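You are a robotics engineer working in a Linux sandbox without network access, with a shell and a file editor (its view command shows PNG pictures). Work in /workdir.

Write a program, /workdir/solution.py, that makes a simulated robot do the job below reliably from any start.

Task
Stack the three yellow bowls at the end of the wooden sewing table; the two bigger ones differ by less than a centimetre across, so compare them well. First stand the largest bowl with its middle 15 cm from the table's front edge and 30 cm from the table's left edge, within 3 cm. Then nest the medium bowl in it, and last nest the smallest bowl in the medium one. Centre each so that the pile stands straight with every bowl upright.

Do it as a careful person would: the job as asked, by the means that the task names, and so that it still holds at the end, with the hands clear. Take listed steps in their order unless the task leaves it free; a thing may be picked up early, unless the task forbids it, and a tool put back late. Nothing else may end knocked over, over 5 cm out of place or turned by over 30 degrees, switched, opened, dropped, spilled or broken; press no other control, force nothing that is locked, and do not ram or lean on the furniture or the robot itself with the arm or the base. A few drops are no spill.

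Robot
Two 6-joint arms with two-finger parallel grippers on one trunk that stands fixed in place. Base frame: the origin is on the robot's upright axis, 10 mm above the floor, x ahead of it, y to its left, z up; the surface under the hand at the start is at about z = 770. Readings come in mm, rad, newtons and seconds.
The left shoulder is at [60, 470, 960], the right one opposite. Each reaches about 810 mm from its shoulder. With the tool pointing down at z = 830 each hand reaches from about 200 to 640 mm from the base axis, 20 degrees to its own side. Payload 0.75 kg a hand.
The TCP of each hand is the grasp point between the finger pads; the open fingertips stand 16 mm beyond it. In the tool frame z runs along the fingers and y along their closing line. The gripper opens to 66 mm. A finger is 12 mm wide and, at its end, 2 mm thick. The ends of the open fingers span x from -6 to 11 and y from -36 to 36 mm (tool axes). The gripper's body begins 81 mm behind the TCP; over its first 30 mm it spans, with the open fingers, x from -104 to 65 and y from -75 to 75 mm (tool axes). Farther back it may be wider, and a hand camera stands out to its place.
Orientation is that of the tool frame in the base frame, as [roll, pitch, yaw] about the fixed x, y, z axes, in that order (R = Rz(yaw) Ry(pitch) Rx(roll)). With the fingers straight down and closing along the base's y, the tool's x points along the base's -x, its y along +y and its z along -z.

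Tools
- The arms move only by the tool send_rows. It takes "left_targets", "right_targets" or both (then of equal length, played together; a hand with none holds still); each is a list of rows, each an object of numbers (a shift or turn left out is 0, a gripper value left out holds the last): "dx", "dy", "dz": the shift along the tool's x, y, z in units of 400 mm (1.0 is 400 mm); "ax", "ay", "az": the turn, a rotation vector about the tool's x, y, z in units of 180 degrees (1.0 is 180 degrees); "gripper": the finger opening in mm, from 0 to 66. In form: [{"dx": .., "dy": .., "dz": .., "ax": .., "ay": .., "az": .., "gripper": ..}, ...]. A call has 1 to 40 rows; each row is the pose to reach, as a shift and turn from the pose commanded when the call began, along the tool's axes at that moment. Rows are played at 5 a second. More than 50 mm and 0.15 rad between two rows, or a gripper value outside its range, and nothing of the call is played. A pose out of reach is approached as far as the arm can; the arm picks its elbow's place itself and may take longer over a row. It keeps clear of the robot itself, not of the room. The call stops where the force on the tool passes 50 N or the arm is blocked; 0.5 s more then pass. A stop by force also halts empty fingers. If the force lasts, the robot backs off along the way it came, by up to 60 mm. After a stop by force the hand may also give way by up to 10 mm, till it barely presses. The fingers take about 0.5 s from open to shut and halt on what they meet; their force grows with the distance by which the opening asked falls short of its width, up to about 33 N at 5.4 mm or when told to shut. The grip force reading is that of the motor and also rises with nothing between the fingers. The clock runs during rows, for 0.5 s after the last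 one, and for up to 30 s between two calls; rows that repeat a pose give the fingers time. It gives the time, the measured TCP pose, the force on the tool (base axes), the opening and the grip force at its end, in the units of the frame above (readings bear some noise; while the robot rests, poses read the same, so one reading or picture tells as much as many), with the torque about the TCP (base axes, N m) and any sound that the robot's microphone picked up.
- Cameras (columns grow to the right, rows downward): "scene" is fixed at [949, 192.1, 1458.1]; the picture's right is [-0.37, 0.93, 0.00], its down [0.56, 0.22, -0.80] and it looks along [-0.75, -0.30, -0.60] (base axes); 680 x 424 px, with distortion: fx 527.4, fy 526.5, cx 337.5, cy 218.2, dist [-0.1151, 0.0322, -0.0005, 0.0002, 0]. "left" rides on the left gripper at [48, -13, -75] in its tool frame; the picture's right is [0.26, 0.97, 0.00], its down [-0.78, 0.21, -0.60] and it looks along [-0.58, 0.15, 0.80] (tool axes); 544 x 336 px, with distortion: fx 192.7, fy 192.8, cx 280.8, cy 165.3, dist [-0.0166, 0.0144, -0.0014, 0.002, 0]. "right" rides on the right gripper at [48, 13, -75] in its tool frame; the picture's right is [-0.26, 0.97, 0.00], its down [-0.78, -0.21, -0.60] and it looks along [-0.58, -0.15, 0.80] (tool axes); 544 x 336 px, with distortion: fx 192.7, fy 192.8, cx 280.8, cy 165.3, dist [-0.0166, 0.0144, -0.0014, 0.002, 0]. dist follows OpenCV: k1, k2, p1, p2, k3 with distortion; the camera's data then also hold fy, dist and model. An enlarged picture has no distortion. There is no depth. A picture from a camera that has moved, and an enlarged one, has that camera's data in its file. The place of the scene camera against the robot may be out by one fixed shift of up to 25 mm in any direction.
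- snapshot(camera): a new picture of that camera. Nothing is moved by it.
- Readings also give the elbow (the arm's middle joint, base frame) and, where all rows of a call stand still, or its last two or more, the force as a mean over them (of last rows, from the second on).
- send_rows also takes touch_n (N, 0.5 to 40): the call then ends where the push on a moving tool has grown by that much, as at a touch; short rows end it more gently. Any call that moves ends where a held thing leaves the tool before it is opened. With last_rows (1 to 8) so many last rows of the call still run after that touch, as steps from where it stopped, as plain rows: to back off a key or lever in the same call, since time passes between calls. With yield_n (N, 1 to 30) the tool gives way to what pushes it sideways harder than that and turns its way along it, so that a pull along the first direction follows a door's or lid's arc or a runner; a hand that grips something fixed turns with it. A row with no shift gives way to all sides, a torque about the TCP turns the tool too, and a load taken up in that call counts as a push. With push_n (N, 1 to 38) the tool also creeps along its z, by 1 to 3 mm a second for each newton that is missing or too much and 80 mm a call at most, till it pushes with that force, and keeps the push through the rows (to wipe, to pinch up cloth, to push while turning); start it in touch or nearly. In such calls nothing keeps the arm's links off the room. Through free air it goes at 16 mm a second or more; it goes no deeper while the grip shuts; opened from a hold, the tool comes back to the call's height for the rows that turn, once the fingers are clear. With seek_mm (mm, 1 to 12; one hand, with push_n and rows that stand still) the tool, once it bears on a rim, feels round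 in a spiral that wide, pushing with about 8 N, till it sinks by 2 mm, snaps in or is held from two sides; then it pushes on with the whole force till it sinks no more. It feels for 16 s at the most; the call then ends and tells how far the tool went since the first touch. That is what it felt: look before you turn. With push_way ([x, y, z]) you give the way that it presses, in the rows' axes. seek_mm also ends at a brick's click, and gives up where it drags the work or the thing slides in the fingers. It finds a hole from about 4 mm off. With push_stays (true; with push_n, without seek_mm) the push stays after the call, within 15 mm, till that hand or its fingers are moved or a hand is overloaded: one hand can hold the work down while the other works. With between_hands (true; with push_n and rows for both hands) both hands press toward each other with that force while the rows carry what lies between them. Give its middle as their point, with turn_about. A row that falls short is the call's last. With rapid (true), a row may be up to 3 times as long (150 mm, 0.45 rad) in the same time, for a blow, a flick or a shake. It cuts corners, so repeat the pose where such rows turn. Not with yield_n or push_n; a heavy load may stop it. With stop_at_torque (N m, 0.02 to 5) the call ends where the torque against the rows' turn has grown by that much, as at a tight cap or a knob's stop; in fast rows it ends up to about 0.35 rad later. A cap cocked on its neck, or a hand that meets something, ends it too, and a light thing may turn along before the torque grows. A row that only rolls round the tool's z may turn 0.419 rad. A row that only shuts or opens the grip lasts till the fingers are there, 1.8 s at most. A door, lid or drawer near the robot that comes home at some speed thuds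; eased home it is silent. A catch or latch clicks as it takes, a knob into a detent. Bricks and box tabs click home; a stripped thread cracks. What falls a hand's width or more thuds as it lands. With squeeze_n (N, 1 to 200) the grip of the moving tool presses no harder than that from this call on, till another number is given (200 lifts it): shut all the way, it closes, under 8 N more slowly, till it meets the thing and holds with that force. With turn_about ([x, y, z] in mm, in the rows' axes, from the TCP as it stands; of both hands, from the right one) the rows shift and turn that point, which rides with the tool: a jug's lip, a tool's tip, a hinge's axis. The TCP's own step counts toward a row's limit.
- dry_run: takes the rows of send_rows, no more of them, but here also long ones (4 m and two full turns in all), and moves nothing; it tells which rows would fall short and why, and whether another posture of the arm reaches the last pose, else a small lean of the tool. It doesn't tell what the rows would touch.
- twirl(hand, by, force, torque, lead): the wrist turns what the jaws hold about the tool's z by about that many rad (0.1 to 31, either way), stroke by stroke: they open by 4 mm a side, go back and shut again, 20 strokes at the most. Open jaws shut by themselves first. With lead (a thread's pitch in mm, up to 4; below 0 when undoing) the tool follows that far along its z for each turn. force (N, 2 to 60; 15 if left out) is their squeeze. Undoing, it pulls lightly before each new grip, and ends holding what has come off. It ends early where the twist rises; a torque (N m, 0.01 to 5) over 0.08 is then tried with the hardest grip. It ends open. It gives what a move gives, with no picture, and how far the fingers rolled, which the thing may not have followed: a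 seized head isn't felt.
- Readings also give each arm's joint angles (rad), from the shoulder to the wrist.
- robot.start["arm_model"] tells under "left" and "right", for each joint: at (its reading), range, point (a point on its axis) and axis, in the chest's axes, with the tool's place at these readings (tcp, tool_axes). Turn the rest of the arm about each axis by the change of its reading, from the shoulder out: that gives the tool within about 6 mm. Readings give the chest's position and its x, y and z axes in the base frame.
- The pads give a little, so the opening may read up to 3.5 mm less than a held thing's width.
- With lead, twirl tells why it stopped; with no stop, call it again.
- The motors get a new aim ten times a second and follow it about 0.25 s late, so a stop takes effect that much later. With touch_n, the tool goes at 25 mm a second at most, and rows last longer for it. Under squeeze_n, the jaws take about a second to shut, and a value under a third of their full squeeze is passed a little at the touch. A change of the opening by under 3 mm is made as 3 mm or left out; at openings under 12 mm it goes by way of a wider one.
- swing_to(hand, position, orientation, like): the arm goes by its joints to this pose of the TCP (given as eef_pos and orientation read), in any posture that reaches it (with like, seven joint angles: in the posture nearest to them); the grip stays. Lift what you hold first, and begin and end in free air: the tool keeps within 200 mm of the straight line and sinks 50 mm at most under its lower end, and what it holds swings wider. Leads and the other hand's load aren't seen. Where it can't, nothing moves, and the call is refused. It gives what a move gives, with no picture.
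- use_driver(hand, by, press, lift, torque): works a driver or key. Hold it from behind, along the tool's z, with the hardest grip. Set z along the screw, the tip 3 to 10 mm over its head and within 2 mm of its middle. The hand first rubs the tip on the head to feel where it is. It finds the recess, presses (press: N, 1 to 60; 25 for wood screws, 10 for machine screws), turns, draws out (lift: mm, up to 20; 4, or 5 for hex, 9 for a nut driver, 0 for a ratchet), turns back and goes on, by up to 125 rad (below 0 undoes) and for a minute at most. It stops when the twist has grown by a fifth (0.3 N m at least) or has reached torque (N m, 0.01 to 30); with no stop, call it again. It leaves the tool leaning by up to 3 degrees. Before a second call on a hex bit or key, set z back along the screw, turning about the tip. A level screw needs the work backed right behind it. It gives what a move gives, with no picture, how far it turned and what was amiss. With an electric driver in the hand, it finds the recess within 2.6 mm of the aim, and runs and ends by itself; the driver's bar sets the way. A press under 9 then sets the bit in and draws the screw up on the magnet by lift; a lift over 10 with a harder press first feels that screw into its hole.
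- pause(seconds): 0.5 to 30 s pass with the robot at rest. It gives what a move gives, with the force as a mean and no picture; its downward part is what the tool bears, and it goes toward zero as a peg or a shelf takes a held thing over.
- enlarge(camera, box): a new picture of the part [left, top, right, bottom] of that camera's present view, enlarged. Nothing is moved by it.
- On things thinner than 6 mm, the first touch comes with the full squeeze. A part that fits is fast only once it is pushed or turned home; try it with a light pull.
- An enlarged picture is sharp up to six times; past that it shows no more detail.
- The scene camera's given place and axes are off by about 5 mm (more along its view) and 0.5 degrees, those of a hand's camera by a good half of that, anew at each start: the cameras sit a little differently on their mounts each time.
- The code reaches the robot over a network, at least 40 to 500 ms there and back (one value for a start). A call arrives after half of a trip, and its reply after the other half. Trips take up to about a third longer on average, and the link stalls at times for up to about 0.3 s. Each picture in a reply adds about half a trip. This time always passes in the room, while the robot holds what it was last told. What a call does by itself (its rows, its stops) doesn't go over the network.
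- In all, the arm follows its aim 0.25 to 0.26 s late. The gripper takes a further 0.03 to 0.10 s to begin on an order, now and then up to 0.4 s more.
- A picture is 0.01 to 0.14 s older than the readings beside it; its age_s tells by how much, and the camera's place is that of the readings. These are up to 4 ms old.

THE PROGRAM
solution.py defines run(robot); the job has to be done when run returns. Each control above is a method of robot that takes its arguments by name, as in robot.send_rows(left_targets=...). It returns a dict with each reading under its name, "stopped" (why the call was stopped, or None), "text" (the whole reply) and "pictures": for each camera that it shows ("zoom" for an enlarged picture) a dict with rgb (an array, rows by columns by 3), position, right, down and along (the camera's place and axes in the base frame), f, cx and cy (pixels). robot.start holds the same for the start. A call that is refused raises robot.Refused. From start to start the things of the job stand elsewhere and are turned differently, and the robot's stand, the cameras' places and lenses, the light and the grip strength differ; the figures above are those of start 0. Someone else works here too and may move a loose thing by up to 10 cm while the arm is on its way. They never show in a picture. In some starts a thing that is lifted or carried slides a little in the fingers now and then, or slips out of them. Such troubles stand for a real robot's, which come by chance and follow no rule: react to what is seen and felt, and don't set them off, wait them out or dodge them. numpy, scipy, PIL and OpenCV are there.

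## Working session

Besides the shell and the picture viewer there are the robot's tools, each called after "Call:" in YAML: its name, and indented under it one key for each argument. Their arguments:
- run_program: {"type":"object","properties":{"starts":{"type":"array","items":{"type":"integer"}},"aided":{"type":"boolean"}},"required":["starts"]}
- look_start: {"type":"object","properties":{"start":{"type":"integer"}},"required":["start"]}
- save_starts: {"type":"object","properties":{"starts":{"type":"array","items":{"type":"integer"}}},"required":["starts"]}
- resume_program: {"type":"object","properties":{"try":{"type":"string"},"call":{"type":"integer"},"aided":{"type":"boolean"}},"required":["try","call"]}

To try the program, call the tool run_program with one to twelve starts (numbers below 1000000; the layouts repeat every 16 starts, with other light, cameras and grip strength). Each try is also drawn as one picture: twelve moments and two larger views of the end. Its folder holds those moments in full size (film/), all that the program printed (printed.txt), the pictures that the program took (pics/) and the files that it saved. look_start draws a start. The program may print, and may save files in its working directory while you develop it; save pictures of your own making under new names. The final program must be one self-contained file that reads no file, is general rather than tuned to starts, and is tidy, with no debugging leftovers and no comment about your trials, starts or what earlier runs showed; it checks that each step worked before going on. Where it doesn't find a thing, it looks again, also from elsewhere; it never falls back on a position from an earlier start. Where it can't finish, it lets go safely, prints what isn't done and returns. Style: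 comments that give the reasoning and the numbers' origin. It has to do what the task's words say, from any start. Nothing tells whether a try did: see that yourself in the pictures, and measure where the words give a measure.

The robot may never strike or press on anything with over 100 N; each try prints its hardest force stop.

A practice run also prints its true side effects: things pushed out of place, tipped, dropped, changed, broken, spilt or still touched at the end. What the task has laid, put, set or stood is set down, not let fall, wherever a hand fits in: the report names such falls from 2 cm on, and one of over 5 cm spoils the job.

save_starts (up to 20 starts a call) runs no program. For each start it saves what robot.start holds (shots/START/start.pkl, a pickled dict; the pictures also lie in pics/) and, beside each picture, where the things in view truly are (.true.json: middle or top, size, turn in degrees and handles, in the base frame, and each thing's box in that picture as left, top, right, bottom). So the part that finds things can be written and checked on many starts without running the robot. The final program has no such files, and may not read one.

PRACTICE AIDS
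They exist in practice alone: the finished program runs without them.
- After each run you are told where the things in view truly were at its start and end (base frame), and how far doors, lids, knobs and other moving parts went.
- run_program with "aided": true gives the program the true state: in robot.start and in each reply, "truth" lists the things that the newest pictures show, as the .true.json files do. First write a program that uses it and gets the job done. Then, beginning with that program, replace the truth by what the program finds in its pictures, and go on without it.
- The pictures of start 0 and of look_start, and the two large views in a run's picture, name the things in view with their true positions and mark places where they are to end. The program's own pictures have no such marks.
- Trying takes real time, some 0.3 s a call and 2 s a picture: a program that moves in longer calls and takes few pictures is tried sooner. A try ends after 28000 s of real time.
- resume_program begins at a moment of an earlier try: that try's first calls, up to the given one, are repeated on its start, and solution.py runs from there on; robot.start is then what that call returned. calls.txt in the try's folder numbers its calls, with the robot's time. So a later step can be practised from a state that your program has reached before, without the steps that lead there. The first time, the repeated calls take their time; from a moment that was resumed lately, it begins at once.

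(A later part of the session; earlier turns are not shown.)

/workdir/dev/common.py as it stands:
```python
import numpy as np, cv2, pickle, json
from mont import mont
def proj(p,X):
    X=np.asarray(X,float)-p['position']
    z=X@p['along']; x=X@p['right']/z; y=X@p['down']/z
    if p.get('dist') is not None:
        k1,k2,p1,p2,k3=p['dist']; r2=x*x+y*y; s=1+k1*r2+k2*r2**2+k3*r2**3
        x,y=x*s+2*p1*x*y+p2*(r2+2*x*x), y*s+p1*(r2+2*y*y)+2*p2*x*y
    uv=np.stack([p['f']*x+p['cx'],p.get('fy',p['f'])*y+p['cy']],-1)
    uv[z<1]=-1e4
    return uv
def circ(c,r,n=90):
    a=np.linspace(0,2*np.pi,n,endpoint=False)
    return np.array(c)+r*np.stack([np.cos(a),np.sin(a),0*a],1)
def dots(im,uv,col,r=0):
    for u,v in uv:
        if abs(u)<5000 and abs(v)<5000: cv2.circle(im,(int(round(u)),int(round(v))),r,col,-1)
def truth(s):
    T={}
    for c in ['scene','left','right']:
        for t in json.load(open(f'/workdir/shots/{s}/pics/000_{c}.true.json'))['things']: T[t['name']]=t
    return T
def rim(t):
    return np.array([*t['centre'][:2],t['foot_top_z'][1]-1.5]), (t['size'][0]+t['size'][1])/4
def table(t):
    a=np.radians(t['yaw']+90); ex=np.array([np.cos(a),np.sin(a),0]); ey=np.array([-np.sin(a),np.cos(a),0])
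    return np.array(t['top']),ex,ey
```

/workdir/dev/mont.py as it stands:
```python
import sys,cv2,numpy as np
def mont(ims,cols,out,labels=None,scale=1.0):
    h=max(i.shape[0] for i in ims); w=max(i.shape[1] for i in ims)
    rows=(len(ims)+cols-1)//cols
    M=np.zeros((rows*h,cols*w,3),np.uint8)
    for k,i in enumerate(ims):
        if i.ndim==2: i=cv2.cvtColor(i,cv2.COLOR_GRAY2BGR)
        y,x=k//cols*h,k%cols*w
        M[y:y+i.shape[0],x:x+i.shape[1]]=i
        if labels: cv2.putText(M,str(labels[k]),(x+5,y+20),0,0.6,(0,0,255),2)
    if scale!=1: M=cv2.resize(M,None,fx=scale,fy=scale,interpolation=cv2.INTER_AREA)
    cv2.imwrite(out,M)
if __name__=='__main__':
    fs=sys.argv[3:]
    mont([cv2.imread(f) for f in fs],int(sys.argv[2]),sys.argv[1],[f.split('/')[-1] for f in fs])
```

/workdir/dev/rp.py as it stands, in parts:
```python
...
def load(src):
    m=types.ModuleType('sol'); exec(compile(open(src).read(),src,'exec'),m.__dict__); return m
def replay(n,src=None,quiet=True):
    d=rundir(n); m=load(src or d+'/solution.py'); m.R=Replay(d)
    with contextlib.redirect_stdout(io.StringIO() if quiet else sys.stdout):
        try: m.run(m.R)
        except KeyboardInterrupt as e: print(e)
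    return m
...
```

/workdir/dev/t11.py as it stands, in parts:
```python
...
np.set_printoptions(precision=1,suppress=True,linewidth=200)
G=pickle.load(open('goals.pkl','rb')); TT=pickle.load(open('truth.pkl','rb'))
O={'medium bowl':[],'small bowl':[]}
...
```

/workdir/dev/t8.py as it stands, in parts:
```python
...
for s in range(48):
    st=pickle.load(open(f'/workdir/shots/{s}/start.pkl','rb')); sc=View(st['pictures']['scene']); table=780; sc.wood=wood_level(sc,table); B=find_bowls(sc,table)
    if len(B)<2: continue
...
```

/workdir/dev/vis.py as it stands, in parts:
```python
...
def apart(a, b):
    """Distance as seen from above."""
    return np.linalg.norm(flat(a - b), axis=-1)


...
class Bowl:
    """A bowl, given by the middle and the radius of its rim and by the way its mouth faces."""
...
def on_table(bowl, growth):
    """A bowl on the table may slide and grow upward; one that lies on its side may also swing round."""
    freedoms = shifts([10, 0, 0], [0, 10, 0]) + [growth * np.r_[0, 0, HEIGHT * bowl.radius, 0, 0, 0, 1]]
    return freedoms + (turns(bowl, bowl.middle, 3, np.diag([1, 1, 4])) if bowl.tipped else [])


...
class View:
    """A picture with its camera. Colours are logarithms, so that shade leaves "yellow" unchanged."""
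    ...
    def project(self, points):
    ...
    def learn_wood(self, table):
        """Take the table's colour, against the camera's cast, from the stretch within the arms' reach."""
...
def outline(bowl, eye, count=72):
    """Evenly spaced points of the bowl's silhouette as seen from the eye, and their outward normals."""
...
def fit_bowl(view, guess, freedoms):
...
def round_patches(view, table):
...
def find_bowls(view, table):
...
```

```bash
    within = np.maximum(y_in, across(edge, edge_normals, -gap - 4)[0])
    beyond = np.maximum(across(edge, edge_normals, gap + 1.5)[0], across(edge, edge_normals, gap + 3)[0])
    strength = rate(y_in - y_out + 0.4 * np.abs(l_in - l_out), within)
    strength *= 1 - 0.4 * np.clip((beyond - view.wood) / np.maximum(within - view.wood, 0.1), 0, 1)
    seen = seen_in & seen_out

    # The near rim is a pale line between the outside and the inside of the bowl.
    rim, rim_normals, width = near_rim(bowl, view.position)
    if len(rim):
        gap = np.maximum(2.0 * pixel(rim), width)
        (y0, l0, s0), (y1, l1, _), (y2, l2, s2) = (across(rim, rim_normals, k * gap) for k in (-1, 0, 1))
        inner, outer = (l1 - y1) - (l0 - y0), (l1 - y1) - (l2 - y2)
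        ridge = np.minimum(0.6 * inner + 0.4 * outer, 3 * np.minimum(inner, outer) + 0.15)
        strength = np.vstack([strength, rate(ridge, np.maximum(y0, y2))])
        seen = np.vstack([seen, s0 & s2])
    return np.vstack([edge, rim]), np.vstack([edge_normals, rim_normals]), strength * seen, seen


def fit_bowl(view, guess, freedoms):
    """Vary the guess along its freedoms until its outline lies on the picture's edges."""
    freedoms = np.transpose(freedoms)
    count = freedoms.shape[1]
    state, spread = np.zeros(count), np.eye(count)
    draws = np.vstack([np.zeros(count), np.random.default_rng(0).normal(size=(600, count))])
    # Coarse to fine, down to the 2 mm by which the rims are out of round.
    for blur in (5.0, 3.5, 2.5, 1.8, 1.8):
        bowl = guess.changed(freedoms @ state)
        offsets = np.arange(-8 * blur, 8 * blur, 0.5)
        points, normals, strength, seen = evidence(view, bowl, offsets)
        levers = points - bowl.centre
        slope = np.c_[normals, np.cross(levers, normals), (levers * normals).sum(1)] @ freedoms
        peaks = strength * (strength == maximum_filter1d(strength, 9, axis=1)) * (strength > 0.15)
        rows = np.arange(len(points))
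        step = np.zeros(count)
        if blur > 2:
            # The best of many scattered poses, so as not to catch on the nearest false edge.
            merit = gaussian_filter1d(maximum_filter1d(peaks, int(2 * blur) * 2 + 1, axis=1), blur, axis=1)
            steps = draws @ np.linalg.cholesky(spread).T
            columns = np.clip((steps @ slope.T - offsets[0]) * 2, 0, len(offsets) - 1).astype(int)
            step = steps[np.argmax(merit[rows, columns].sum(1) - 0.25 * ((state + steps) ** 2).sum(1))]
        for _ in range(8):
            # Least squares, each point being drawn to the strong edges near it.
            miss = offsets - (slope @ step)[:, None]
            pull = peaks ** 2 * np.exp(-0.5 * (miss / blur) ** 2)
            total = pull.sum(1) + 1e-9
            weight = total / (total + 0.05) / (2 * blur) ** 2
            gradient = slope.T @ (weight * (pull * miss).sum(1) / total) - state - step
            step = step + np.linalg.solve(slope.T @ (slope * weight[:, None]) + np.eye(count), gradient)
        state = state + step
        spread = np.linalg.inv(slope.T @ slope / len(slope) / (0.7 * blur) ** 2 + np.eye(count))
    bowl = guess.changed(freedoms @ state)
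    visible = seen[rows, np.abs(miss).argmin(1)]
    bowl.seen = visible.mean()
    if visible.sum() > 5:
        bowl.match = ((peaks * (np.abs(miss) < 2.8)).max(1) > 0.25)[visible].mean()
        bowl.score = (peaks * np.exp(-0.5 * (miss / 2.5) ** 2)).max(1)[visible].mean() - 0.004 * state @ state
    return bowl


def round_patches(view, table):
    """First guesses: places over the table where a disc of a bowl's size is yellow and its border is not."""
    xs, ys, radii = (a.ravel() for a in np.meshgrid(np.arange(200, 700, 10), np.arange(-560, 460, 10), [54, 63, 72]))
    sink = 0.3 * radii      # seen aslant, the silhouette's middle lies about this far below the rim's
    middles = np.c_[xs, ys, table + HEIGHT * radii - sink]
    sight = unit(middles - view.position)
    a = unit(np.cross(sight, view.axes[0]))
    angles = np.arange(20)[:, None] * np.pi / 10
    rings = (np.cos(angles) * a[:, None] + np.sin(angles) * np.cross(sight, a)[:, None]) * radii[:, None, None]

    def level(share):
        yellow, _, seen = view.sample(middles[:, None] + share * rings)
        return np.clip((yellow - view.wood - 0.05) / 0.2, 0, 1) * seen

    score = (0.7 * level(0.8) + 0.3 * level(0.6) - 0.7 * level(1.15)).mean(1)
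    patches = []
    while score.max() > 0.35 and len(patches) < 6:
        best = np.argmax(score)
        patches.append(Bowl(middles[best] + sink[best] * UP, radii[best]))
        score[apart(middles, middles[best]) < radii[best] + 25] = 0
    return patches


def patterned(view, bowl):
    """Whether the yellow is broken up from point to point, as on checked cloth."""
    rings = bowl.centre + bowl.radius * np.array([0.5, 0.65, 0.8])[:, None, None] * bowl.spokes(90)
    yellow, _, seen = view.sample(rings)
    ripple = np.abs(yellow - (np.roll(yellow, 2, 1) + np.roll(yellow, -2, 1)) / 2)
    return not seen.any() or np.median(ripple[seen]) > 0.12 * (np.median(yellow[seen]) - view.wood)


def find_bowls(view, table):
    """The bowls that stand or lie on a table of this height."""
    bowls = []
    for patch in round_patches(view, table):
        bowl = fit_bowl(view, patch, on_table(patch, 0.08))
        if patterned(view, bowl):
            continue
        # What doesn't pass for a standing bowl may be one on its side, facing any way.
        for heading in patch.spokes(12) if bowl.match < 0.85 else []:
            rival = Bowl(patch.centre + 0.35 * patch.radius * heading - 0.05 * patch.radius * UP, patch.radius,
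                         np.cos(TIPPED) * UP + np.sin(TIPPED) * heading)
            for growth in (0.08, 0.04):
                rival = fit_bowl(view, rival, on_table(rival, growth))
            if rival.match > 0.8 and rival.score > bowl.score:
                bowl = rival
        if bowl.match > 0.55:
            bowls.append(bowl)
    return bowls


def count_nested(view, pile, small_radius):
    """How many bowls sit straight in this one, told by the dark gaps between the rims."""
    spokes = pile.spokes(72)
    facing = spokes @ unit(flat(view.position - pile.centre))
    # A seated medium bowl's rim stands about 5 mm over the large one's, with a dark line between
    # them on the near side. The gaps are half as bright as the rims (0.7); a plain wall has no dip.
    near = pile.centre + pile.radius * (1 - WALL) * spokes[facing > 0.35, None]
    light = view.sample(near + np.arange(-7, 11, 0.5)[:, None] * UP)[1]
    banks = np.minimum(np.maximum.accumulate(light, 1), np.maximum.accumulate(light[:, ::-1], 1)[:, ::-1])
    if np.median((banks - light).max(1)) < 0.2:
        return 0
    # The small bowl sinks out of sight on the near side. If it is level and centred, its rim ends
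    # against the dark gap all round the far side, within 8 mm of where it is due.
    centre = pile.centre + (HEIGHT * (small_radius - pile.radius) + FLOORS[1] * pile.radius) * UP
    light = view.sample(centre + (small_radius + np.arange(-9, 9, 0.5))[:, None] * spokes[facing < 0.1, None])[1]
    return 1 + int(np.percentile((light[:, :-4] - light[:, 4:]).max(1), 20) > 0.25)


def match_bowls(view, bowls):
    """Pairs of (as seen, as known) for those known bowls that a hand's picture shows well."""
    ahead = [bowl for bowl in bowls if unit(bowl.centre - view.position) @ view.axes[2] > 0.45]
    pairs = [(fit_bowl(view, bowl, from_hand(view, bowl, 12)), bowl) for bowl in ahead]
    return [(seen, bowl) for seen, bowl in pairs if seen.match > 0.6 and seen.seen > 0.55]


def reconcile(eye, views, matches):
    """Make the hands' views and the scene camera at the eye agree about the bowls.

    Corrects the views, and gives the scale about the eye and the shift that the scene camera's
    findings need. The weights are the stated errors: the scene camera's place up to 25 mm (12 on
    each axis), a hand's 5 mm and 2.5 degrees; a fit is good to 1.5 mm across its line of sight,
    4 % along it and 2.5 degrees.
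    """
    def misfits(x):
        scale, shift = 1 + x[0], x[1:4]
        terms = [x[:1] / 0.03, shift / 12]
        for view, pairs, (offset, turn) in zip(views, matches, x[4:].reshape(-1, 2, 3)):
            terms += [offset / 5, turn / np.radians(2.5)]
            for seen, known in pairs:
                ray = scale * rotation(turn) @ (seen.centre - view.position)
                miss = view.position + offset + ray - (eye + shift + scale * (known.centre - eye))
                terms += [np.cross(miss, unit(ray)) / 1.5, [miss @ ray / (ray @ ray) / 0.04],
                          (rotation(turn) @ seen.axis - UP) / np.radians(2.5)]
        return np.concatenate(terms)

    x = least_squares(misfits, np.zeros(4 + 6 * len(views))).x
    for view, (offset, turn) in zip(views, x[4:].reshape(-1, 2, 3)):
        view.position, view.axes = view.position + offset, view.axes @ rotation(turn).T
    return 1 + x[0], x[1:4]


def find_corner(view, table, bowls):
    """The table's front left corner, the table's x and y axes, and the length seen of the shorter edge."""
    for bowl in bowls:
        if unit(bowl.centre - view.position) @ view.axes[2] > 0.3:
            view.hide(bowl.surface(), 3)
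    # In the plane of the table top, mark where 24 mm of wood end, in front of all bowls or left of them.
    xs, ys = np.meshgrid(np.arange(150, 720, 2.0), np.arange(-300, 560, 2.0), indexing="ij")
    grid = np.dstack([xs, ys, np.full_like(xs, table)])
    in_front, to_left = xs < min(b.centre[0] for b in bowls), ys > max(b.centre[1] for b in bowls)
    borders = []
    for axis, (outward, border) in enumerate(((np.array([-4, 0, 0]), in_front), (np.array([0, 4, 0]), to_left))):
        (y_in, l_in, seen_in), (y_out, l_out, seen_out) = view.sample(grid - outward), view.sample(grid + outward)
        step = y_in - y_out + 0.4 * np.abs(l_in - l_out)
        border &= seen_in & seen_out & (step > 0.15) & (step == maximum_filter1d(step, 7, axis=axis))
        for inward in (2, 4, 6):
            yellow, light, _ = view.sample(grid - inward * outward)
            border &= (yellow > view.wood - 0.2) & (light > view.wood_light - 0.5)
        borders.append(grid[border])

    def best_line(points, normal):
        """Offset and length of the fullest line; a point stands for 2 mm, and the blur leaves a fifth."""
        votes = gaussian_filter1d(np.histogram(points @ normal, np.arange(-500.5, 1000))[0] * 10.0, 2)
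        return np.argmax(votes) - 500, votes.max()

    # The two edges are at right angles, and the robot faces the table to within 20 degrees.
    axes = max((rotation(yaw * UP).T[:2] for yaw in np.radians(np.arange(-20, 20, 0.25))),
               key=lambda normals: sum(length for _, length in map(best_line, borders, normals)))
    lines = list(map(best_line, borders, axes))
    corner = table * UP
    for axis, (offset, _), sign in zip(axes, lines, (-1, 1)):
        # From beyond an edge, the wood ends at the underside of the 30 mm thick top.
        overhang = max(sign * (view.position @ axis - offset), 0)
        corner = corner + axis * (offset - sign * overhang * 30 / (view.position[2] - table))
    return corner, axes, min(length for _, length in lines)
E
cat > job.py <<'E'


# -------------------------------------------------------------------------------------- moving

class Arm:
    """One arm with its gripper and its camera."""

    # Friction holds the shoulder and the elbow this far short of their aim.
    SLACK = np.radians([0.95, 0.4])

    def __init__(self, robot, name):
        self.robot, self.name = robot, name
        self.side = 1 if name == "left" else -1
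        model = robot.start["arm_model"][name]
        chain = np.array([model["point"][k] for k in (1, 3, 5)] + [model["tcp"]]) + robot.start["chest position"]
        self.shoulder = chain[0]
        self.upper, self.fore, self.hand = np.linalg.norm(np.diff(chain, axis=0), axis=1)
        self.slack = np.zeros(2)    # -1 to 1: the way that shoulder and elbow turned last
        self.skew = np.eye(3)       # from the tool's axes as read to its true ones
        self.wood = None            # the table's yellowness in this camera
        self.load = None            # the bowl in the fingers, in tool axes
        self.origin = None          # where that bowl stood
        self.read(robot.start)

    def read(self, reply):
        roll, pitch, yaw = reply[self.name + "_orientation"]
        self.read_axes = rotation([0, 0, yaw]) @ rotation([0, pitch, 0]) @ rotation([roll, 0, 0])
        self.position = np.array(reply[self.name + "_eef_pos"], float)
        self.opening = reply[self.name + "_grip_width"]

    @property
    def axes(self):
        return self.read_axes @ self.skew

    def chain(self, position, axes):
        """Shoulder, elbow, wrist and TCP for a pose of the tool."""
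        wrist = position - self.hand * axes[:, 2]
        line = wrist - self.shoulder
        span = min(np.linalg.norm(line), self.upper + self.fore - 0.1)
        rise = np.arccos(np.clip((self.upper ** 2 + span ** 2 - self.fore ** 2) / (2 * self.upper * span), -1, 1))
        elbow = self.shoulder + self.upper * rotation(rise * unit(np.cross(line, UP))) @ unit(line)
        return np.array([self.shoulder, elbow, wrist, position])

    def pitches(self, position, axes):
        """The angles of shoulder and elbow for a pose of the tool."""
        shoulder, elbow, wrist, _ = self.chain(position, axes)
        ahead = unit(flat(wrist - shoulder))
        upper, fore = (np.arctan2(link[2], link @ ahead) for link in (elbow - shoulder, wrist - elbow))
        return np.array([upper, fore - upper])

    def aim(self, position, axes):
        """The pose to ask for, so that the arm comes to rest at this one despite its friction."""
        shoulder, elbow, wrist, _ = self.chain(position, axes)
        hinge = unit(np.cross(wrist - shoulder, UP))
        for pivot, angle in zip((shoulder, elbow), self.slack * self.SLACK):
            turn = rotation(angle * hinge)
            position, axes = pivot + turn @ (position - pivot), turn @ axes
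        return position, axes

    @staticmethod
    def row(origin, frame, position, axes):
        values = np.r_[frame.T @ (position - origin) / 400, rotation_vector(frame.T @ axes) / np.pi]
        return dict(zip(("dx", "dy", "dz", "ax", "ay", "az"), values.tolist()))

    def move(self, position, axes=None, opening=None, step=25.0, dwell=1):
        """Go straight to a pose in rows of this many mm, and check the arrival and the load.

        A row of 25 mm or 0.1 rad stays within the robot's limits even where the slack changes sides.
        """
        shift = position - self.position
        turn = np.zeros(3) if axes is None else rotation_vector(self.axes.T @ axes)
        count = min(int(max(np.linalg.norm(shift), 250 * np.linalg.norm(turn)) / step) + 1, 40 - dwell)
        origin, frame = self.aim(self.position, self.read_axes)
        before = self.pitches(self.position, self.read_axes)
        rows = []
        for share in np.arange(1, count + 1) / count:
            pose = self.position + share * shift, self.read_axes @ rotation(share * turn)
            after = self.pitches(*pose)
            self.slack = np.clip(self.slack + (after - before) / np.radians(0.1), -1, 1)
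            before = after
            rows.append(self.row(origin, frame, *self.aim(*pose)))
        if opening is not None:
            rows = [dict(row, gripper=opening) for row in rows]
        reply = self.robot.send_rows(**{self.name + "_targets": rows + rows[-1:] * dwell})
        self.read(reply)
        if reply["stopped"]:
            self.slack = np.zeros(2)
        if opening and self.opening > opening - 3:
            self.load = None
        if self.load and self.opening < 1.2:        # a wall reads 3 to 5 mm, empty fingers 0
            self.load = None
            raise Setback("the bowl is not in the fingers")
        if reply["stopped"] or np.linalg.norm(position - self.position) > 30:
            raise Setback(f"the {self.name} arm fell short ({reply['stopped'] or 'no reason given'})")

    def settle(self, position, axes, within, step=10.0):
        """Move, and correct up to twice, until the tool is so many mm and about a degree from the pose."""
        for _ in range(3):
            turn = np.linalg.norm(rotation_vector(self.axes.T @ axes))
            if np.linalg.norm(position - self.position) < within and turn < 0.02:
                return
            self.move(position, axes, step=step)

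    def reaches(self, position, axes):
        row = self.row(self.position, self.axes, position, axes)
        return "fall short" not in self.robot.dry_run(**{self.name + "_targets": [row]})["text"]

    def homeward(self, point):
        return unit(flat(self.shoulder - point))

    def facing(self, outward, lean=LEAN, up=UP):
        """Tool axes with the fingers down, closing along outward, and the wrist leaning that way."""
        z = -np.cos(lean) * up - np.sin(lean) * outward
        y = self.side * (np.sin(lean) * up - np.cos(lean) * outward)
        return np.column_stack([np.cross(y, z), y, z])

    def pinch_pose(self, bowl, outward, depth):
        """The pose with the fingers astride the wall on that side, their tips so far below the rim."""
        outward = unit(outward - (outward @ bowl.axis) * bowl.axis)
        axes = self.facing(outward, LEAN, bowl.axis)
        return bowl.centre + bowl.radius * (1 - WALL / 2) * outward + (depth - TIP) * axes[:, 2], axes

    def look(self):
        """A picture from the hand, with the fingers masked and the known skew allowed for."""
        view = View(self.robot.snapshot(camera=self.name)["pictures"][self.name], self.wood)
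        for side in (1, -1):
            for part in (FINGER, KNUCKLE):
                view.hide(self.position + ((part + [0, self.opening / 2, 0]) * [1, side, 1]) @ self.read_axes.T, 7)
        turn = self.axes @ self.read_axes.T
        view.position, view.axes = self.position + turn @ (view.position - self.position), view.axes @ turn.T
        return view

    def sight(self, guess, within):
        """The bowl as the hand sees it, which has to be within so many mm of the guess."""
        view = self.look()
        bowl = fit_bowl(view, guess, from_hand(view, guess, 7))
        if bowl.match < 0.5 or np.linalg.norm(bowl.centre - guess.centre) > within:
            raise Setback("the bowl is not where it was seen last")
        return bowl

    def level_by(self, bowl):
        """A standing bowl is a spirit level: the tilt that it seems to have is the hand's own."""
        turn = turn_onto(bowl.axis, UP)
        self.skew = self.read_axes.T @ turn @ self.axes
        return Bowl(self.position + turn @ (bowl.centre - self.position), bowl.radius)

    def note_load(self, bowl):
        self.load = Bowl(self.axes.T @ (bowl.centre - self.position), bowl.radius, self.axes.T @ bowl.axis)

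    def held(self):
        return Bowl(self.position + self.axes @ self.load.centre, self.load.radius, self.axes @ self.load.axis)

    def grip_depth(self):
        """How far the fingertips reach below the rim of the held bowl."""
        return (self.load.centre - [0, 0, TIP]) @ self.load.axis

    def inspect_load(self):
        """Measure how the bowl hangs in the fingers; gives the picture, with that bowl masked."""
        view = self.look()
        radius = self.load.radius
        x, y, z = self.axes.T
        outward = -self.side * np.cos(LEAN) * y - np.sin(LEAN) * z
        axis = self.side * np.sin(LEAN) * y - np.cos(LEAN) * z
        fits = []
        # The pads fix the wall, but it may have slid toward the tips, and its facets may swing it round.
        for depth in (22, 9):
            guess = Bowl(self.position + (TIP - depth) * z - radius * (1 - WALL / 2) * outward, radius, axis)
            freedoms = shifts(1.5 * x, 1.5 * y, 6 * z) + turns(guess, self.position + 5 * z, 2, [x, y, 3 * axis])
            fits.append(fit_bowl(view, guess, freedoms))
        bowl = max(fits, key=lambda fit: fit.score)
        if bowl.match < 0.35:
            raise Setback("the bowl hangs askew in the fingers")
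        self.note_load(bowl)
        view.hide(bowl.surface(), 6)
        return view

    def carrying_pose(self, centre, tilt=0.0):
        """The pose that brings the held bowl's rim there, the pinched side raised by tilt (rad)."""
        outward = self.homeward(centre)
        axes = self.facing(outward)
        axes = turn_onto(axes @ self.load.axis, UP - tilt * outward) @ axes
        # The bowl tilts about a point half a radius down, where its wall meets another bowl's.
        return centre - tilt * self.load.radius / 2 * outward - axes @ self.load.centre, axes

    def release(self):
        """Open a little and draw the fingers off along the wall."""
        self.move(self.position, opening=AJAR, dwell=4)
        self.move(self.position + 50 * unit(UP - self.axes[:, 2]), step=8)

    def put_back(self):
        """Set the held bowl down where it came from, over anything of a bowl's height."""
        if apart(self.held().centre, self.origin) > 30:
            self.move(flat(self.position) + (self.origin[2] + 120) * UP, step=15)
            self.move(*self.carrying_pose(self.origin + 120 * UP), step=20)
        self.move(self.position + (self.origin - self.held().centre) * UP, step=8)
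        self.release()


# ------------------------------------------------------------------------------------- the job

class Job:
    """Places are kept as the scene camera sees them; each pick measures an arm's offset from that."""

    def __init__(self, robot):
        self.robot = robot
        self.arms = [Arm(robot, "left"), Arm(robot, "right")]
        self.eye = np.array(robot.start["pictures"]["scene"]["position"], float)
        self.scene_shift = np.zeros(3)
        self.table = 780.0      # within a centimetre or so of the stated height; the survey measures it
        self.radii = self.goal = self.edges = None
        # Spots that the arms should not hide from the scene camera: at first, all the work area.
        self.watched = [np.array([x, y, self.table + 50]) for x in (320, 480) for y in (-220, 0, 200)]
        self.undone = "the bowls are not found, and none is placed"

    def nearest_arm(self, point):
        return min(self.arms, key=lambda arm: apart(arm.shoulder, point))

    def park(self, arm, choice=0):
        """Take the arm to the best, second or third best of three places out of the scene camera's way."""
        axes = arm.facing(np.array([-1.0, 0, 0]), 0)
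        places = [np.array([x, arm.side * y, self.table + 260]) for x, y in ((320, 440), (150, 230), (250, 640))]

        def clearance(place):
            chain = arm.chain(place, axes)
            links = np.vstack([np.linspace(a, b, 8) for a, b in zip(chain, chain[1:])])
            # Half a bowl and half a hand make 170 mm; more than that is no gain.
            return min(170, min(distance_to_segment(links, self.eye, spot).min() for spot in self.watched))

        place = sorted(places, key=clearance, reverse=True)[choice]
        if arm.position[2] < self.table + 180:      # a bowl on its side stands 145 mm high
            arm.move(flat(arm.position) + (self.table + 195) * UP, step=15)
        if np.linalg.norm(place - arm.position) > 30 or degrees_between(arm.axes[:, 1], axes[:, 1]) > 20:
            arm.skew = np.eye(3)                    # it holds only near the posture it was found in
            arm.move(place, axes, WIDE)

    def scene_view(self):
        view = View(self.robot.snapshot(camera="scene")["pictures"]["scene"])
        view.position += self.scene_shift
        view.learn_wood(self.table)
        return view

    def close_up(self, scene, bowl):
        """Measure a bowl in an enlarged picture; that tells radii a few tenths of a millimetre apart."""
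        pixels = scene.project(bowl.surface())
        half = min(0.85 * np.ptp(pixels, axis=0).max() / scene.size[1], 0.5) * scene.size
        middle = np.clip((pixels.max(0) + pixels.min(0)) / 2, half, scene.size - half)
        box = np.r_[middle - half, middle + half].astype(int).tolist()
        view = View(self.robot.enlarge(camera="scene", box=box)["pictures"]["zoom"], scene.wood)
        view.position += self.scene_shift
        bowl = fit_bowl(view, bowl, on_table(bowl, 0.04))
        if self.radii is not None and not bowl.tipped:
            bowl.holds = count_nested(view, bowl, self.radii[2])
        return bowl

    def overview(self, arm, spot, roll=0.0):
        """A picture from high over a spot, turned outward by roll degrees."""
        axes = arm.facing(np.array([0.0, -arm.side, 0]), np.radians(-roll))
        arm.move(flat(spot) + (self.table + 340) * UP, axes, WIDE)
        view = arm.look()
        view.learn_wood(self.table)
        arm.wood = view.wood
        return view

    def take_stock(self):
        """The bowls on the table, the pile or else the largest first, once all three are accounted for."""
        def distinct(sightings):
            bowls = []
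            for bowl in sightings:
                if bowl.match > 0.55 and all(apart(bowl.middle, b.middle) > b.radius + 20 for b in bowls):
                    bowls.append(bowl)
            return bowls[:3]

        def count(bowls):
            return sum(1 + bowl.holds for bowl in bowls)

        # An arm may hide a bowl, or part of one: look again with the arms elsewhere.
        bowls = []
        for choice in range(3):
            for arm in self.arms:
                self.park(arm, choice)
            scene = self.scene_view()
            bowls += [self.close_up(scene, bowl) for bowl in find_bowls(scene, self.table)]
            bowls = distinct(sorted(bowls, key=lambda bowl: -bowl.match))
            clear = [bowl for bowl in bowls if bowl.match > 0.8]
            if count(clear) == 3:
                bowls = clear
                break
        # What the scene camera can't see at all, the hands look for.
        for x in (300, 430):
            for arm in self.arms:
                if count(bowls) < 3:
                    bowls = distinct(bowls + find_bowls(self.overview(arm, [x, 190 * arm.side, 0]), self.table))
                    self.park(arm)
        if count(bowls) != 3 and not any(bowl.tipped for bowl in bowls):
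            raise Setback(f"{count(bowls)} bowls are seen standing straight, not 3")
        return sorted(bowls, key=lambda bowl: (-bowl.holds, -bowl.radius))

    def survey(self, bowls, attempt):
        """Measure the table's height, the bowls' true sizes and the place for the pile."""
        bowls = sorted(bowls, key=lambda bowl: -bowl.centre[1])
        left, right = self.arms
        views = [self.overview(right, (bowls[1].centre + bowls[2].centre) / 2 - [60, 0, 0])]
        self.park(right)
        # From about over the front edge the left hand sees the corner and the bowls in one picture.
        # Its fingers hide some of that, so it looks from three spots, and from others next time.
        front, leftmost = min(bowl.centre[0] for bowl in bowls), bowls[0].centre[1] - 25 * (attempt % 3)
        for back, inside in ((60, 20), (95, 70), (140, 110)):
            views.append(self.overview(left, [front - back, leftmost - inside, 0], 12))
        self.park(left)

        matches = [match_bowls(view, bowls) for view in views]
        eye = self.eye + self.scene_shift
        scale, shift = reconcile(eye, views, matches)
        bowls = [Bowl(eye + shift + scale * (bowl.centre - eye), scale * bowl.radius) for bowl in bowls]
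        self.scene_shift += shift
        self.table = bowls[0].centre[2] - HEIGHT * bowls[0].radius

        # It takes two bowls to tell how a hand's camera is turned. Each picture votes with the length
        # of edge it shows, and those within 18 mm of the best-backed place are averaged.
        usable = [view for view, pairs in zip(views[1:], matches[1:]) if len(pairs) > 1] + [self.scene_view()]
        corners, edges, lengths = map(np.array, zip(*(find_corner(view, self.table, bowls) for view in usable)))
        goals = corners + FROM_FRONT * edges[:, 0] - FROM_LEFT * edges[:, 1]
        votes = (apart(goals[:, None], goals) < 18) * np.minimum(lengths, 200)
        best = np.argmax(votes.sum(1))
        if votes[best].sum() < 100:
            raise Setback("the table's corner can't be made out")
        self.goal, self.edges = np.average(goals, axis=0, weights=votes[best]), edges[best]
        self.radii = sorted((bowl.radius for bowl in bowls), reverse=True)
        self.watched = [bowl.middle for bowl in bowls] + [self.goal + 50 * UP]

    def choose_side(self, arm, bowl, others, depth):
        """The side to pinch: toward the shoulder, as far as the other bowls and the edges allow."""
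        def cost(outward):
            position, axes = arm.pinch_pose(bowl, outward, depth)
            # The open outer finger and its knuckle reach 25 to 70 mm out from the wall.
            finger = position + np.outer([25, 70], outward)
            room = [apart(finger, other.centre).min() - other.radius - 15 for other in others]
            body = position + BODY @ axes.T
            room.append(np.maximum(body[:, 0] - DECK_FRONT, body[:, 2] - DECK_TOP).min())
            # A bowl held by its rim falls toward the fingers, so there should be table on that side.
            behind, leftward = self.edges @ (bowl.centre + 50 * outward - self.goal)
            brink = max(0, 65 - min(FROM_FRONT + behind, FROM_LEFT - leftward))
            return degrees_between(outward, arm.homeward(bowl.centre)) + 10 * max(0, 25 - min(room)) + 3 * brink

        sides = [np.array([np.cos(a), np.sin(a), 0]) for a in np.radians(np.arange(90, 271, 10))]
        for outward in sorted(sides, key=cost):
            if arm.reaches(*arm.pinch_pose(bowl, outward, depth)):
                return outward
        raise Setback("the bowl is out of reach")

    def pick(self, target, others, depth, lift):
        """Pinch a bowl and lift it; gives the arm, and its offset from the scene camera's places."""
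        arm = self.nearest_arm(target.centre)
        outward = self.choose_side(arm, target, others, depth)
        bowl = target
        # Come down along the wall, looking with the whole bowl in view, just over the rim and astride it.
        for back, step, within in ((120, 25, 35), (40, 15, 15), (0, 10, 10)):
            position, axes = arm.pinch_pose(bowl, outward, depth)
            arm.move(position - back * axes[:, 2], axes, APPROACH, step)
            seen = arm.sight(bowl, within)
            bowl = arm.level_by(seen) if back else Bowl((seen.centre + bowl.centre) / 2, bowl.radius)
        arm.settle(*arm.pinch_pose(bowl, outward, depth), within=3)
        arm.origin = bowl.centre
        arm.note_load(bowl)
        arm.move(arm.position, opening=0, dwell=4)
        arm.move(arm.position + lift * UP, step=10)
        arm.inspect_load()
        if arm.grip_depth() < depth / 2:
            raise Setback("the bowl has slid toward the fingertips")
        return arm, bowl.centre - target.centre

    def stand(self, bowl, spot, others):
        """Stand a bowl, with whatever is nested in it, on a spot of the table."""
        lift = SKIM if bowl.holds or apart(bowl.centre, spot) < 40 else LIFT
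        height = lift
        for other in others:
            # The bowl narrows downward: go so high that it passes each rim on the way by 15 mm.
            room = distance_to_segment(flat(other.centre), flat(bowl.centre), flat(spot)) - other.radius - 15
            level = np.interp(room / bowl.radius, PROFILE[::-1, 0], PROFILE[::-1, 1] + HEIGHT, left=-0.2)
            height = max(height, HEIGHT * other.radius - level * bowl.radius)
        arm, offset = self.pick(bowl, others, BRIM if bowl.holds == 2 else DEEP, lift)
        centre = spot + offset + HEIGHT * bowl.radius * UP
        if height > lift + 3:
            arm.move(arm.position + (height - lift) * UP, step=15)
        arm.move(*arm.carrying_pose(centre + height * UP), step=20 if lift == LIFT else 6)
        arm.inspect_load()
        arm.settle(*arm.carrying_pose(centre + SKIM * UP), within=3)
        arm.move(*arm.carrying_pose(centre - UP), step=5)
        arm.release()

    def clear_away(self, bowl, others):
        """Stand a bowl beside the place for the pile, with room for a finger between them."""
        def cost(spot):
            room = min(apart(spot, other.centre) - other.radius - bowl.radius for other in others)
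            return apart(spot, bowl.centre) + 50 * max(0, 20 - room)

        spots = [self.goal + [x, y] @ self.edges for x in (0, -60) for y in (185, -185, -260, -335)]
        self.stand(bowl, min(spots, key=cost), others)

    def nest(self, bowl, pile, others):
        """Lower a bowl into the pile, steering by both rims in the same picture."""
        nested = pile.holds
        arm, offset = self.pick(bowl, others, SHALLOW, LIFT)
        pile = Bowl(pile.centre + offset, pile.radius)
        above = pile.centre + (HEIGHT * bowl.radius + 20 + 5 * nested) * UP     # the foot 20 mm over the top rim
        arm.move(arm.position + (above - arm.held().centre) * UP, step=15)
        arm.move(*arm.carrying_pose(above), step=20)
        seat = HEIGHT * (bowl.radius - pile.radius) + FLOORS[nested] * pile.radius
        # The walls leave 15 mm of play at 70 mm over the seat, and 6 mm at 35.
        for height, spread in ((70, 4), (35, 2)):
            seen = fit_bowl(arm.inspect_load(), pile, shifts(*np.diag([spread, spread, 2])))
            if seen.match < 0.45 or apart(seen.centre, pile.centre) > 20:
                raise Setback("the pile is not where it was seen last")
            pile = seen
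            arm.settle(*arm.carrying_pose(pile.centre + (seat + height) * UP), within=spread)
        # No finger fits between seated bowls, so the bowl slides down the last 12 mm by itself, with
        # the pinched side a little higher. The two big ones would wedge even a fingertip, and the
        # pile would come up with it, so that stays 4 mm over the large bowl's rim.
        position, axes = arm.carrying_pose(pile.centre + (seat + 12) * UP, np.radians(4))
        if not nested:
            position[2] = max(position[2], pile.centre[2] + TIP + 4)
        arm.settle(position, axes, within=2.5, step=5)
        arm.release()

    def set_upright(self, bowl):
        """Hook the top of a lying bowl's rim and draw it back until the bowl rolls onto its foot."""
        arm = self.nearest_arm(bowl.centre)
        if arm.wood is None:
            self.overview(arm, [300, 190 * arm.side, 0])
        axes = arm.facing(arm.homeward(bowl.centre))

        def beside_top(ahead, height):
            top = bowl.centre + bowl.radius * unit(UP - bowl.axis[2] * bowl.axis)
            return top + ahead * unit(flat(bowl.axis)) + height * UP - TIP * axes[:, 2]

        for height, within in ((80, 35), (30, 20)):
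            arm.move(beside_top(35, height), axes, AJAR)
            bowl = arm.sight(bowl, within)
        arm.move(beside_top(35, -25), axes, step=10)
        # By PROFILE, the bowl's weight comes over its foot once the top has gone back 0.6 radii.
        arm.move(beside_top(-0.8 * bowl.radius, -25), axes, step=5)

    def step(self, attempt):
        """Look at the table and do what is due next; gives True once nothing is."""
        bowls = self.take_stock()
        tipped = [bowl for bowl in bowls if bowl.tipped]
        if tipped:
            self.undone = "a bowl lies on its side, and the pile is not finished"
            return self.set_upright(tipped[0])
        if self.goal is None:
            self.undone = "the place for the pile is not found, and no bowl is placed"
            return self.survey(bowls, attempt)

        pile, loose = bowls[0], bowls[1:]
        for bowl, radius in zip(bowls, self.radii[:1] + self.radii[1 + pile.holds:]):
            if abs(bowl.radius / radius - 1) > 0.08:
                raise Setback("the bowls on the table are not of the expected sizes")
            bowl.radius = radius

        def besides(bowl):
            return [other for other in bowls if other is not bowl]

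        miss = apart(pile.centre, self.goal)
        missing = ("no bowl is nested", "the small bowl is not nested", "all are nested")[pile.holds]
        self.undone = f"the large bowl was last seen {miss:.0f} mm from its place; {missing}"
        if miss > LEEWAY[pile.holds]:
            for bowl in loose:
                if apart(bowl.centre, self.goal) < pile.radius + bowl.radius + 8:
                    return self.clear_away(bowl, besides(bowl))
            return self.stand(pile, self.goal, loose)
        if loose:
            return self.nest(loose[0], pile, besides(loose[0]))
        return True


def run(robot):
    job = Job(robot)
    troubles = (Setback, robot.Refused)
    # Five rounds do it: survey, three bowls and the last look. The rest are for setbacks.
    for attempt in range(24):
        try:
            for arm in job.arms:
                if arm.load:
                    arm.put_back()
            if job.step(attempt):
                print("Done: the three bowls stand nested at their place.")
                return
        except troubles as trouble:
            print(f"Setback: {trouble}; looking again.")
    for arm in job.arms:
        try:
            if arm.load:
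                arm.put_back()
            job.park(arm)
        except troubles as trouble:
            print(f"The {arm.name} hand is not clear: {trouble}.")
    print(f"Not done: {job.undone}.")
E
python3 - <<'E'
s=open('wrap.py').read()
i=s.index("_survey = Job.survey")
s=s[:i]+'''_survey = Job.survey
def _s(self, *a, **k):
    r = _survey(self, *a, **k); print('SURVEY goal', self.goal, 'radii', np.array(self.radii), 'shift', self.scene_shift); return r
Job.survey = _s
_fc = find_corner
def find_corner(*a):
    r = _fc(*a); print('      corner goal', r[0] + 150 * r[1][0] - 300 * r[1][1], round(r[2])); return r
_il = Arm.inspect_load
def inspect_load(self, *a, **k):
    r = _il(self, *a, **k); print(f'      depth {self.grip_depth():.0f}'); return r
Arm.inspect_load = inspect_load
_vi = View.__init__
def _v(self, picture, *a, **k):
    _vi(self, picture, *a, **k); self.rgb = picture['rgb']
View.__init__ = _v
_rel = Arm.release
def release(self):
    if STATE['T']: self.robot.snapshot(camera=self.name)
    return _rel(self)
Arm.release = release
_ts = Job.take_stock
def _t(self):
    r = _ts(self); print('      stock', [(b.centre[:2].round().astype(int).tolist(), round(b.radius, 1), b.holds, bool(b.tipped)) for b in r]); return r
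Job.take_stock = _t
'''
open('wrap.py','w').write(s)
s=open('rp.py').read()
s=s.replace("    P,f,s=b.debug\n","    import vis\n    o=np.arange(-2.5,2.6,.5); P,_,st,s=vis.evidence(v,b,o); f=st.max(1)>.25; s=s[:,5]\n")
open('rp.py','w').write(s)
E
sh mk.sh; grep -h "fit inspect_load" ../runs/011*/log.txt | awk '{n=$1; for(i=1;i<=NF;i++) if($i~/^m[01]\./) m=substr($i,2); if(NR%2==0) print (m>p?m:p); p=m}' | sort -n | head -12 | tr '\n' ' '
```

```text
0.47 0.49 0.50 0.50 0.53 0.53 0.55 0.56 0.58 0.60 0.60 0.62 
```

```bash
cd /workdir/dev; cat > t12.py <<'E'
import pickle,time
from vis import *
from common import rim
from rp import *
TT=pickle.load(open('truth.pkl','rb')); t0=time.time(); bad=[]
for s in range(96):
    st=pickle.load(open(f'/workdir/shots/{s}/start.pkl','rb')); sc=View(st['pictures']['scene']); sc.learn_wood(780); B=find_bowls(sc,780)
    tc=np.array([rim(TT[s%16][n+' bowl'])[0] for n in ('large','medium','small')])
    e=[round(np.linalg.norm(tc-b.centre,axis=1).min()) for b in B]
    if len(B)!=3 or max(e)>30 or any(b.tipped for b in B): bad.append((s,e,[int(b.tipped) for b in B]))
print(bad,time.time()-t0)
from collections import Counter
C=Counter()
for s in range(6,16):
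    m=replay(f'11:{s}')
    for f in m.FITS:
        if f['who']=='close_up' and f['T']['large bowl']['tilt']<20:
            T=f['T']; l=np.array(T['large bowl']['centre']); b=f['fit']
            n=sum(np.linalg.norm(np.array(T[k+' bowl']['centre'])[:2]-l[:2])<15 for k in('medium','small')) if np.linalg.norm(b.centre[:2]-l[:2])<60 else 0
            C[int(n),count_nested(f['view'],Bowl(b.centre,b.radius),56.8)]+=1
print(C)
E
python3 t12.py
```

```text
[(1, [18, 10, 12], [1, 0, 0]), (2, [33, 32, 24], [0, 0, 0]), (3, [21, 30, 31], [0, 0, 0]), (4, [33, 20, 34], [0, 0, 0]), (8, [19, 12, 14], [1, 0, 1]), (10, [27, 35, 37], [0, 0, 0]), (14, [10, 7, 9], [0, 0, 1]), (15, [14, 23, 12], [0, 1, 0]), (20, [24, 19, 27], [0, 1, 0]), (21, [24, 29, 31], [0, 0, 0]), (23, [13, 25, 17], [0, 1, 0]), (25, [10, 35, 30], [0, 1, 1]), (29, [29, 47, 46], [0, 1, 1]), (33, [24, 27, 48], [0, 0, 1]), (35, [21, 23, 48], [0, 0, 1]), (37, [23, 13, 11], [0, 1, 1]), (45, [23, 42, 51], [0, 0, 1]), (46, [21, 43, 45], [0, 0, 0]), (48, [11, 14, 14], [0, 1, 0]), (53, [52, 25, 26], [1, 0, 0]), (55, [12, 13, 19], [0, 0, 1]), (56, [7, 7, 10], [0, 0, 1]), (59, [11, 28, 16], [0, 1, 0]), (68, [34, 48, 51], [0, 0, 0]), (73, [46, 31, 45], [0, 0, 0]), (74, [19, 18, 30], [0, 1, 0]), (75, [8, 7, 6], [0, 0, 1]), (76, [35, 26, 32], [0, 0, 0]), (77, [10, 35, 23], [0, 1, 0]), (78, [31, 19, 18], [0, 0, 0]), (82, [37, 21, 24], [0, 0, 0]), (85, [32, 54, 41], [0, 1, 0]), (86, [40, 30, 23], [1, 0, 0]), (90, [16, 25, 25], [0, 1, 1]), (92, [32, 28, 20], [0, 0, 0])] 75.38272953033447
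Counter({(0, 0): 123, (1, 1): 12, (2, 2): 9})
```

```bash
cd /workdir/dev; cat > t13.py <<'E'
import pickle,time
from vis import *
from rp import *
ims=[]
for s in (1,8,14,15,20,23,25,29,33,35,37,45,48,53,55,56,59,74,75,77,85,86,90):
    st=pickle.load(open(f'/workdir/shots/{s}/start.pkl','rb')); sc=View(st['pictures']['scene']); sc.learn_wood(780); B=find_bowls(sc,780)
    for b in B:
        if b.tipped:
            p=min(round_patches(sc,780),key=lambda p:apart(p.centre,b.middle)); u=fit_bowl(sc,p,on_table(p,.08))
            print(f'{s}: {u.match:.2f}/{u.score:.2f} {b.match:.2f}/{b.score:.2f}',end=' | ')
            if len(ims)<16:
                im=st['pictures']['scene']['rgb'][...,::-1].copy(); c=sc.project(u.middle).astype(int); 
                dots(im,sc.project(outline(u,sc.position)[0]),(255,0,0),0)
                ims.append(cv2.resize(cv2.getRectSubPix(im,(110,110),tuple(map(float,c))),(200,200)))
mont(ims,8,'a.png')
E
python3 t13.py
```

```text
1: 0.84/0.51 0.83/0.51 | 8: 0.84/0.50 0.96/0.52 | 8: 0.84/0.54 0.96/0.55 | 14: 0.78/0.51 0.86/0.53 | 15: 0.77/0.49 0.90/0.56 | 20: 0.80/0.46 0.82/0.46 | 23: 0.81/0.55 0.92/0.59 | 25: 0.74/0.50 0.89/0.60 | 25: 0.80/0.55 0.93/0.61 | 29: 0.79/0.45 0.88/0.48 | 29: 0.82/0.48 0.89/0.52 | 33: 0.81/0.47 0.86/0.50 | 35: 0.72/0.41 0.90/0.55 | 37: 0.80/0.51 0.82/0.53 | 37: 0.82/0.49 0.84/0.52 | 45: 0.80/0.52 0.92/0.57 | 48: 0.83/0.50 0.97/0.57 | 53: 0.84/0.51 0.99/0.60 | 55: 0.85/0.50 0.86/0.52 | 56: 0.75/0.43 0.81/0.48 | 59: 0.83/0.50 0.93/0.57 | 74: 0.80/0.48 0.86/0.51 | 75: 0.84/0.50 0.89/0.56 | 77: 0.81/0.49 0.93/0.50 | 85: 0.79/0.47 0.86/0.47 | 86: 0.80/0.49 0.85/0.50 | 90: 0.84/0.54 0.92/0.57 | 90: 0.83/0.57 0.93/0.61 | 
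```

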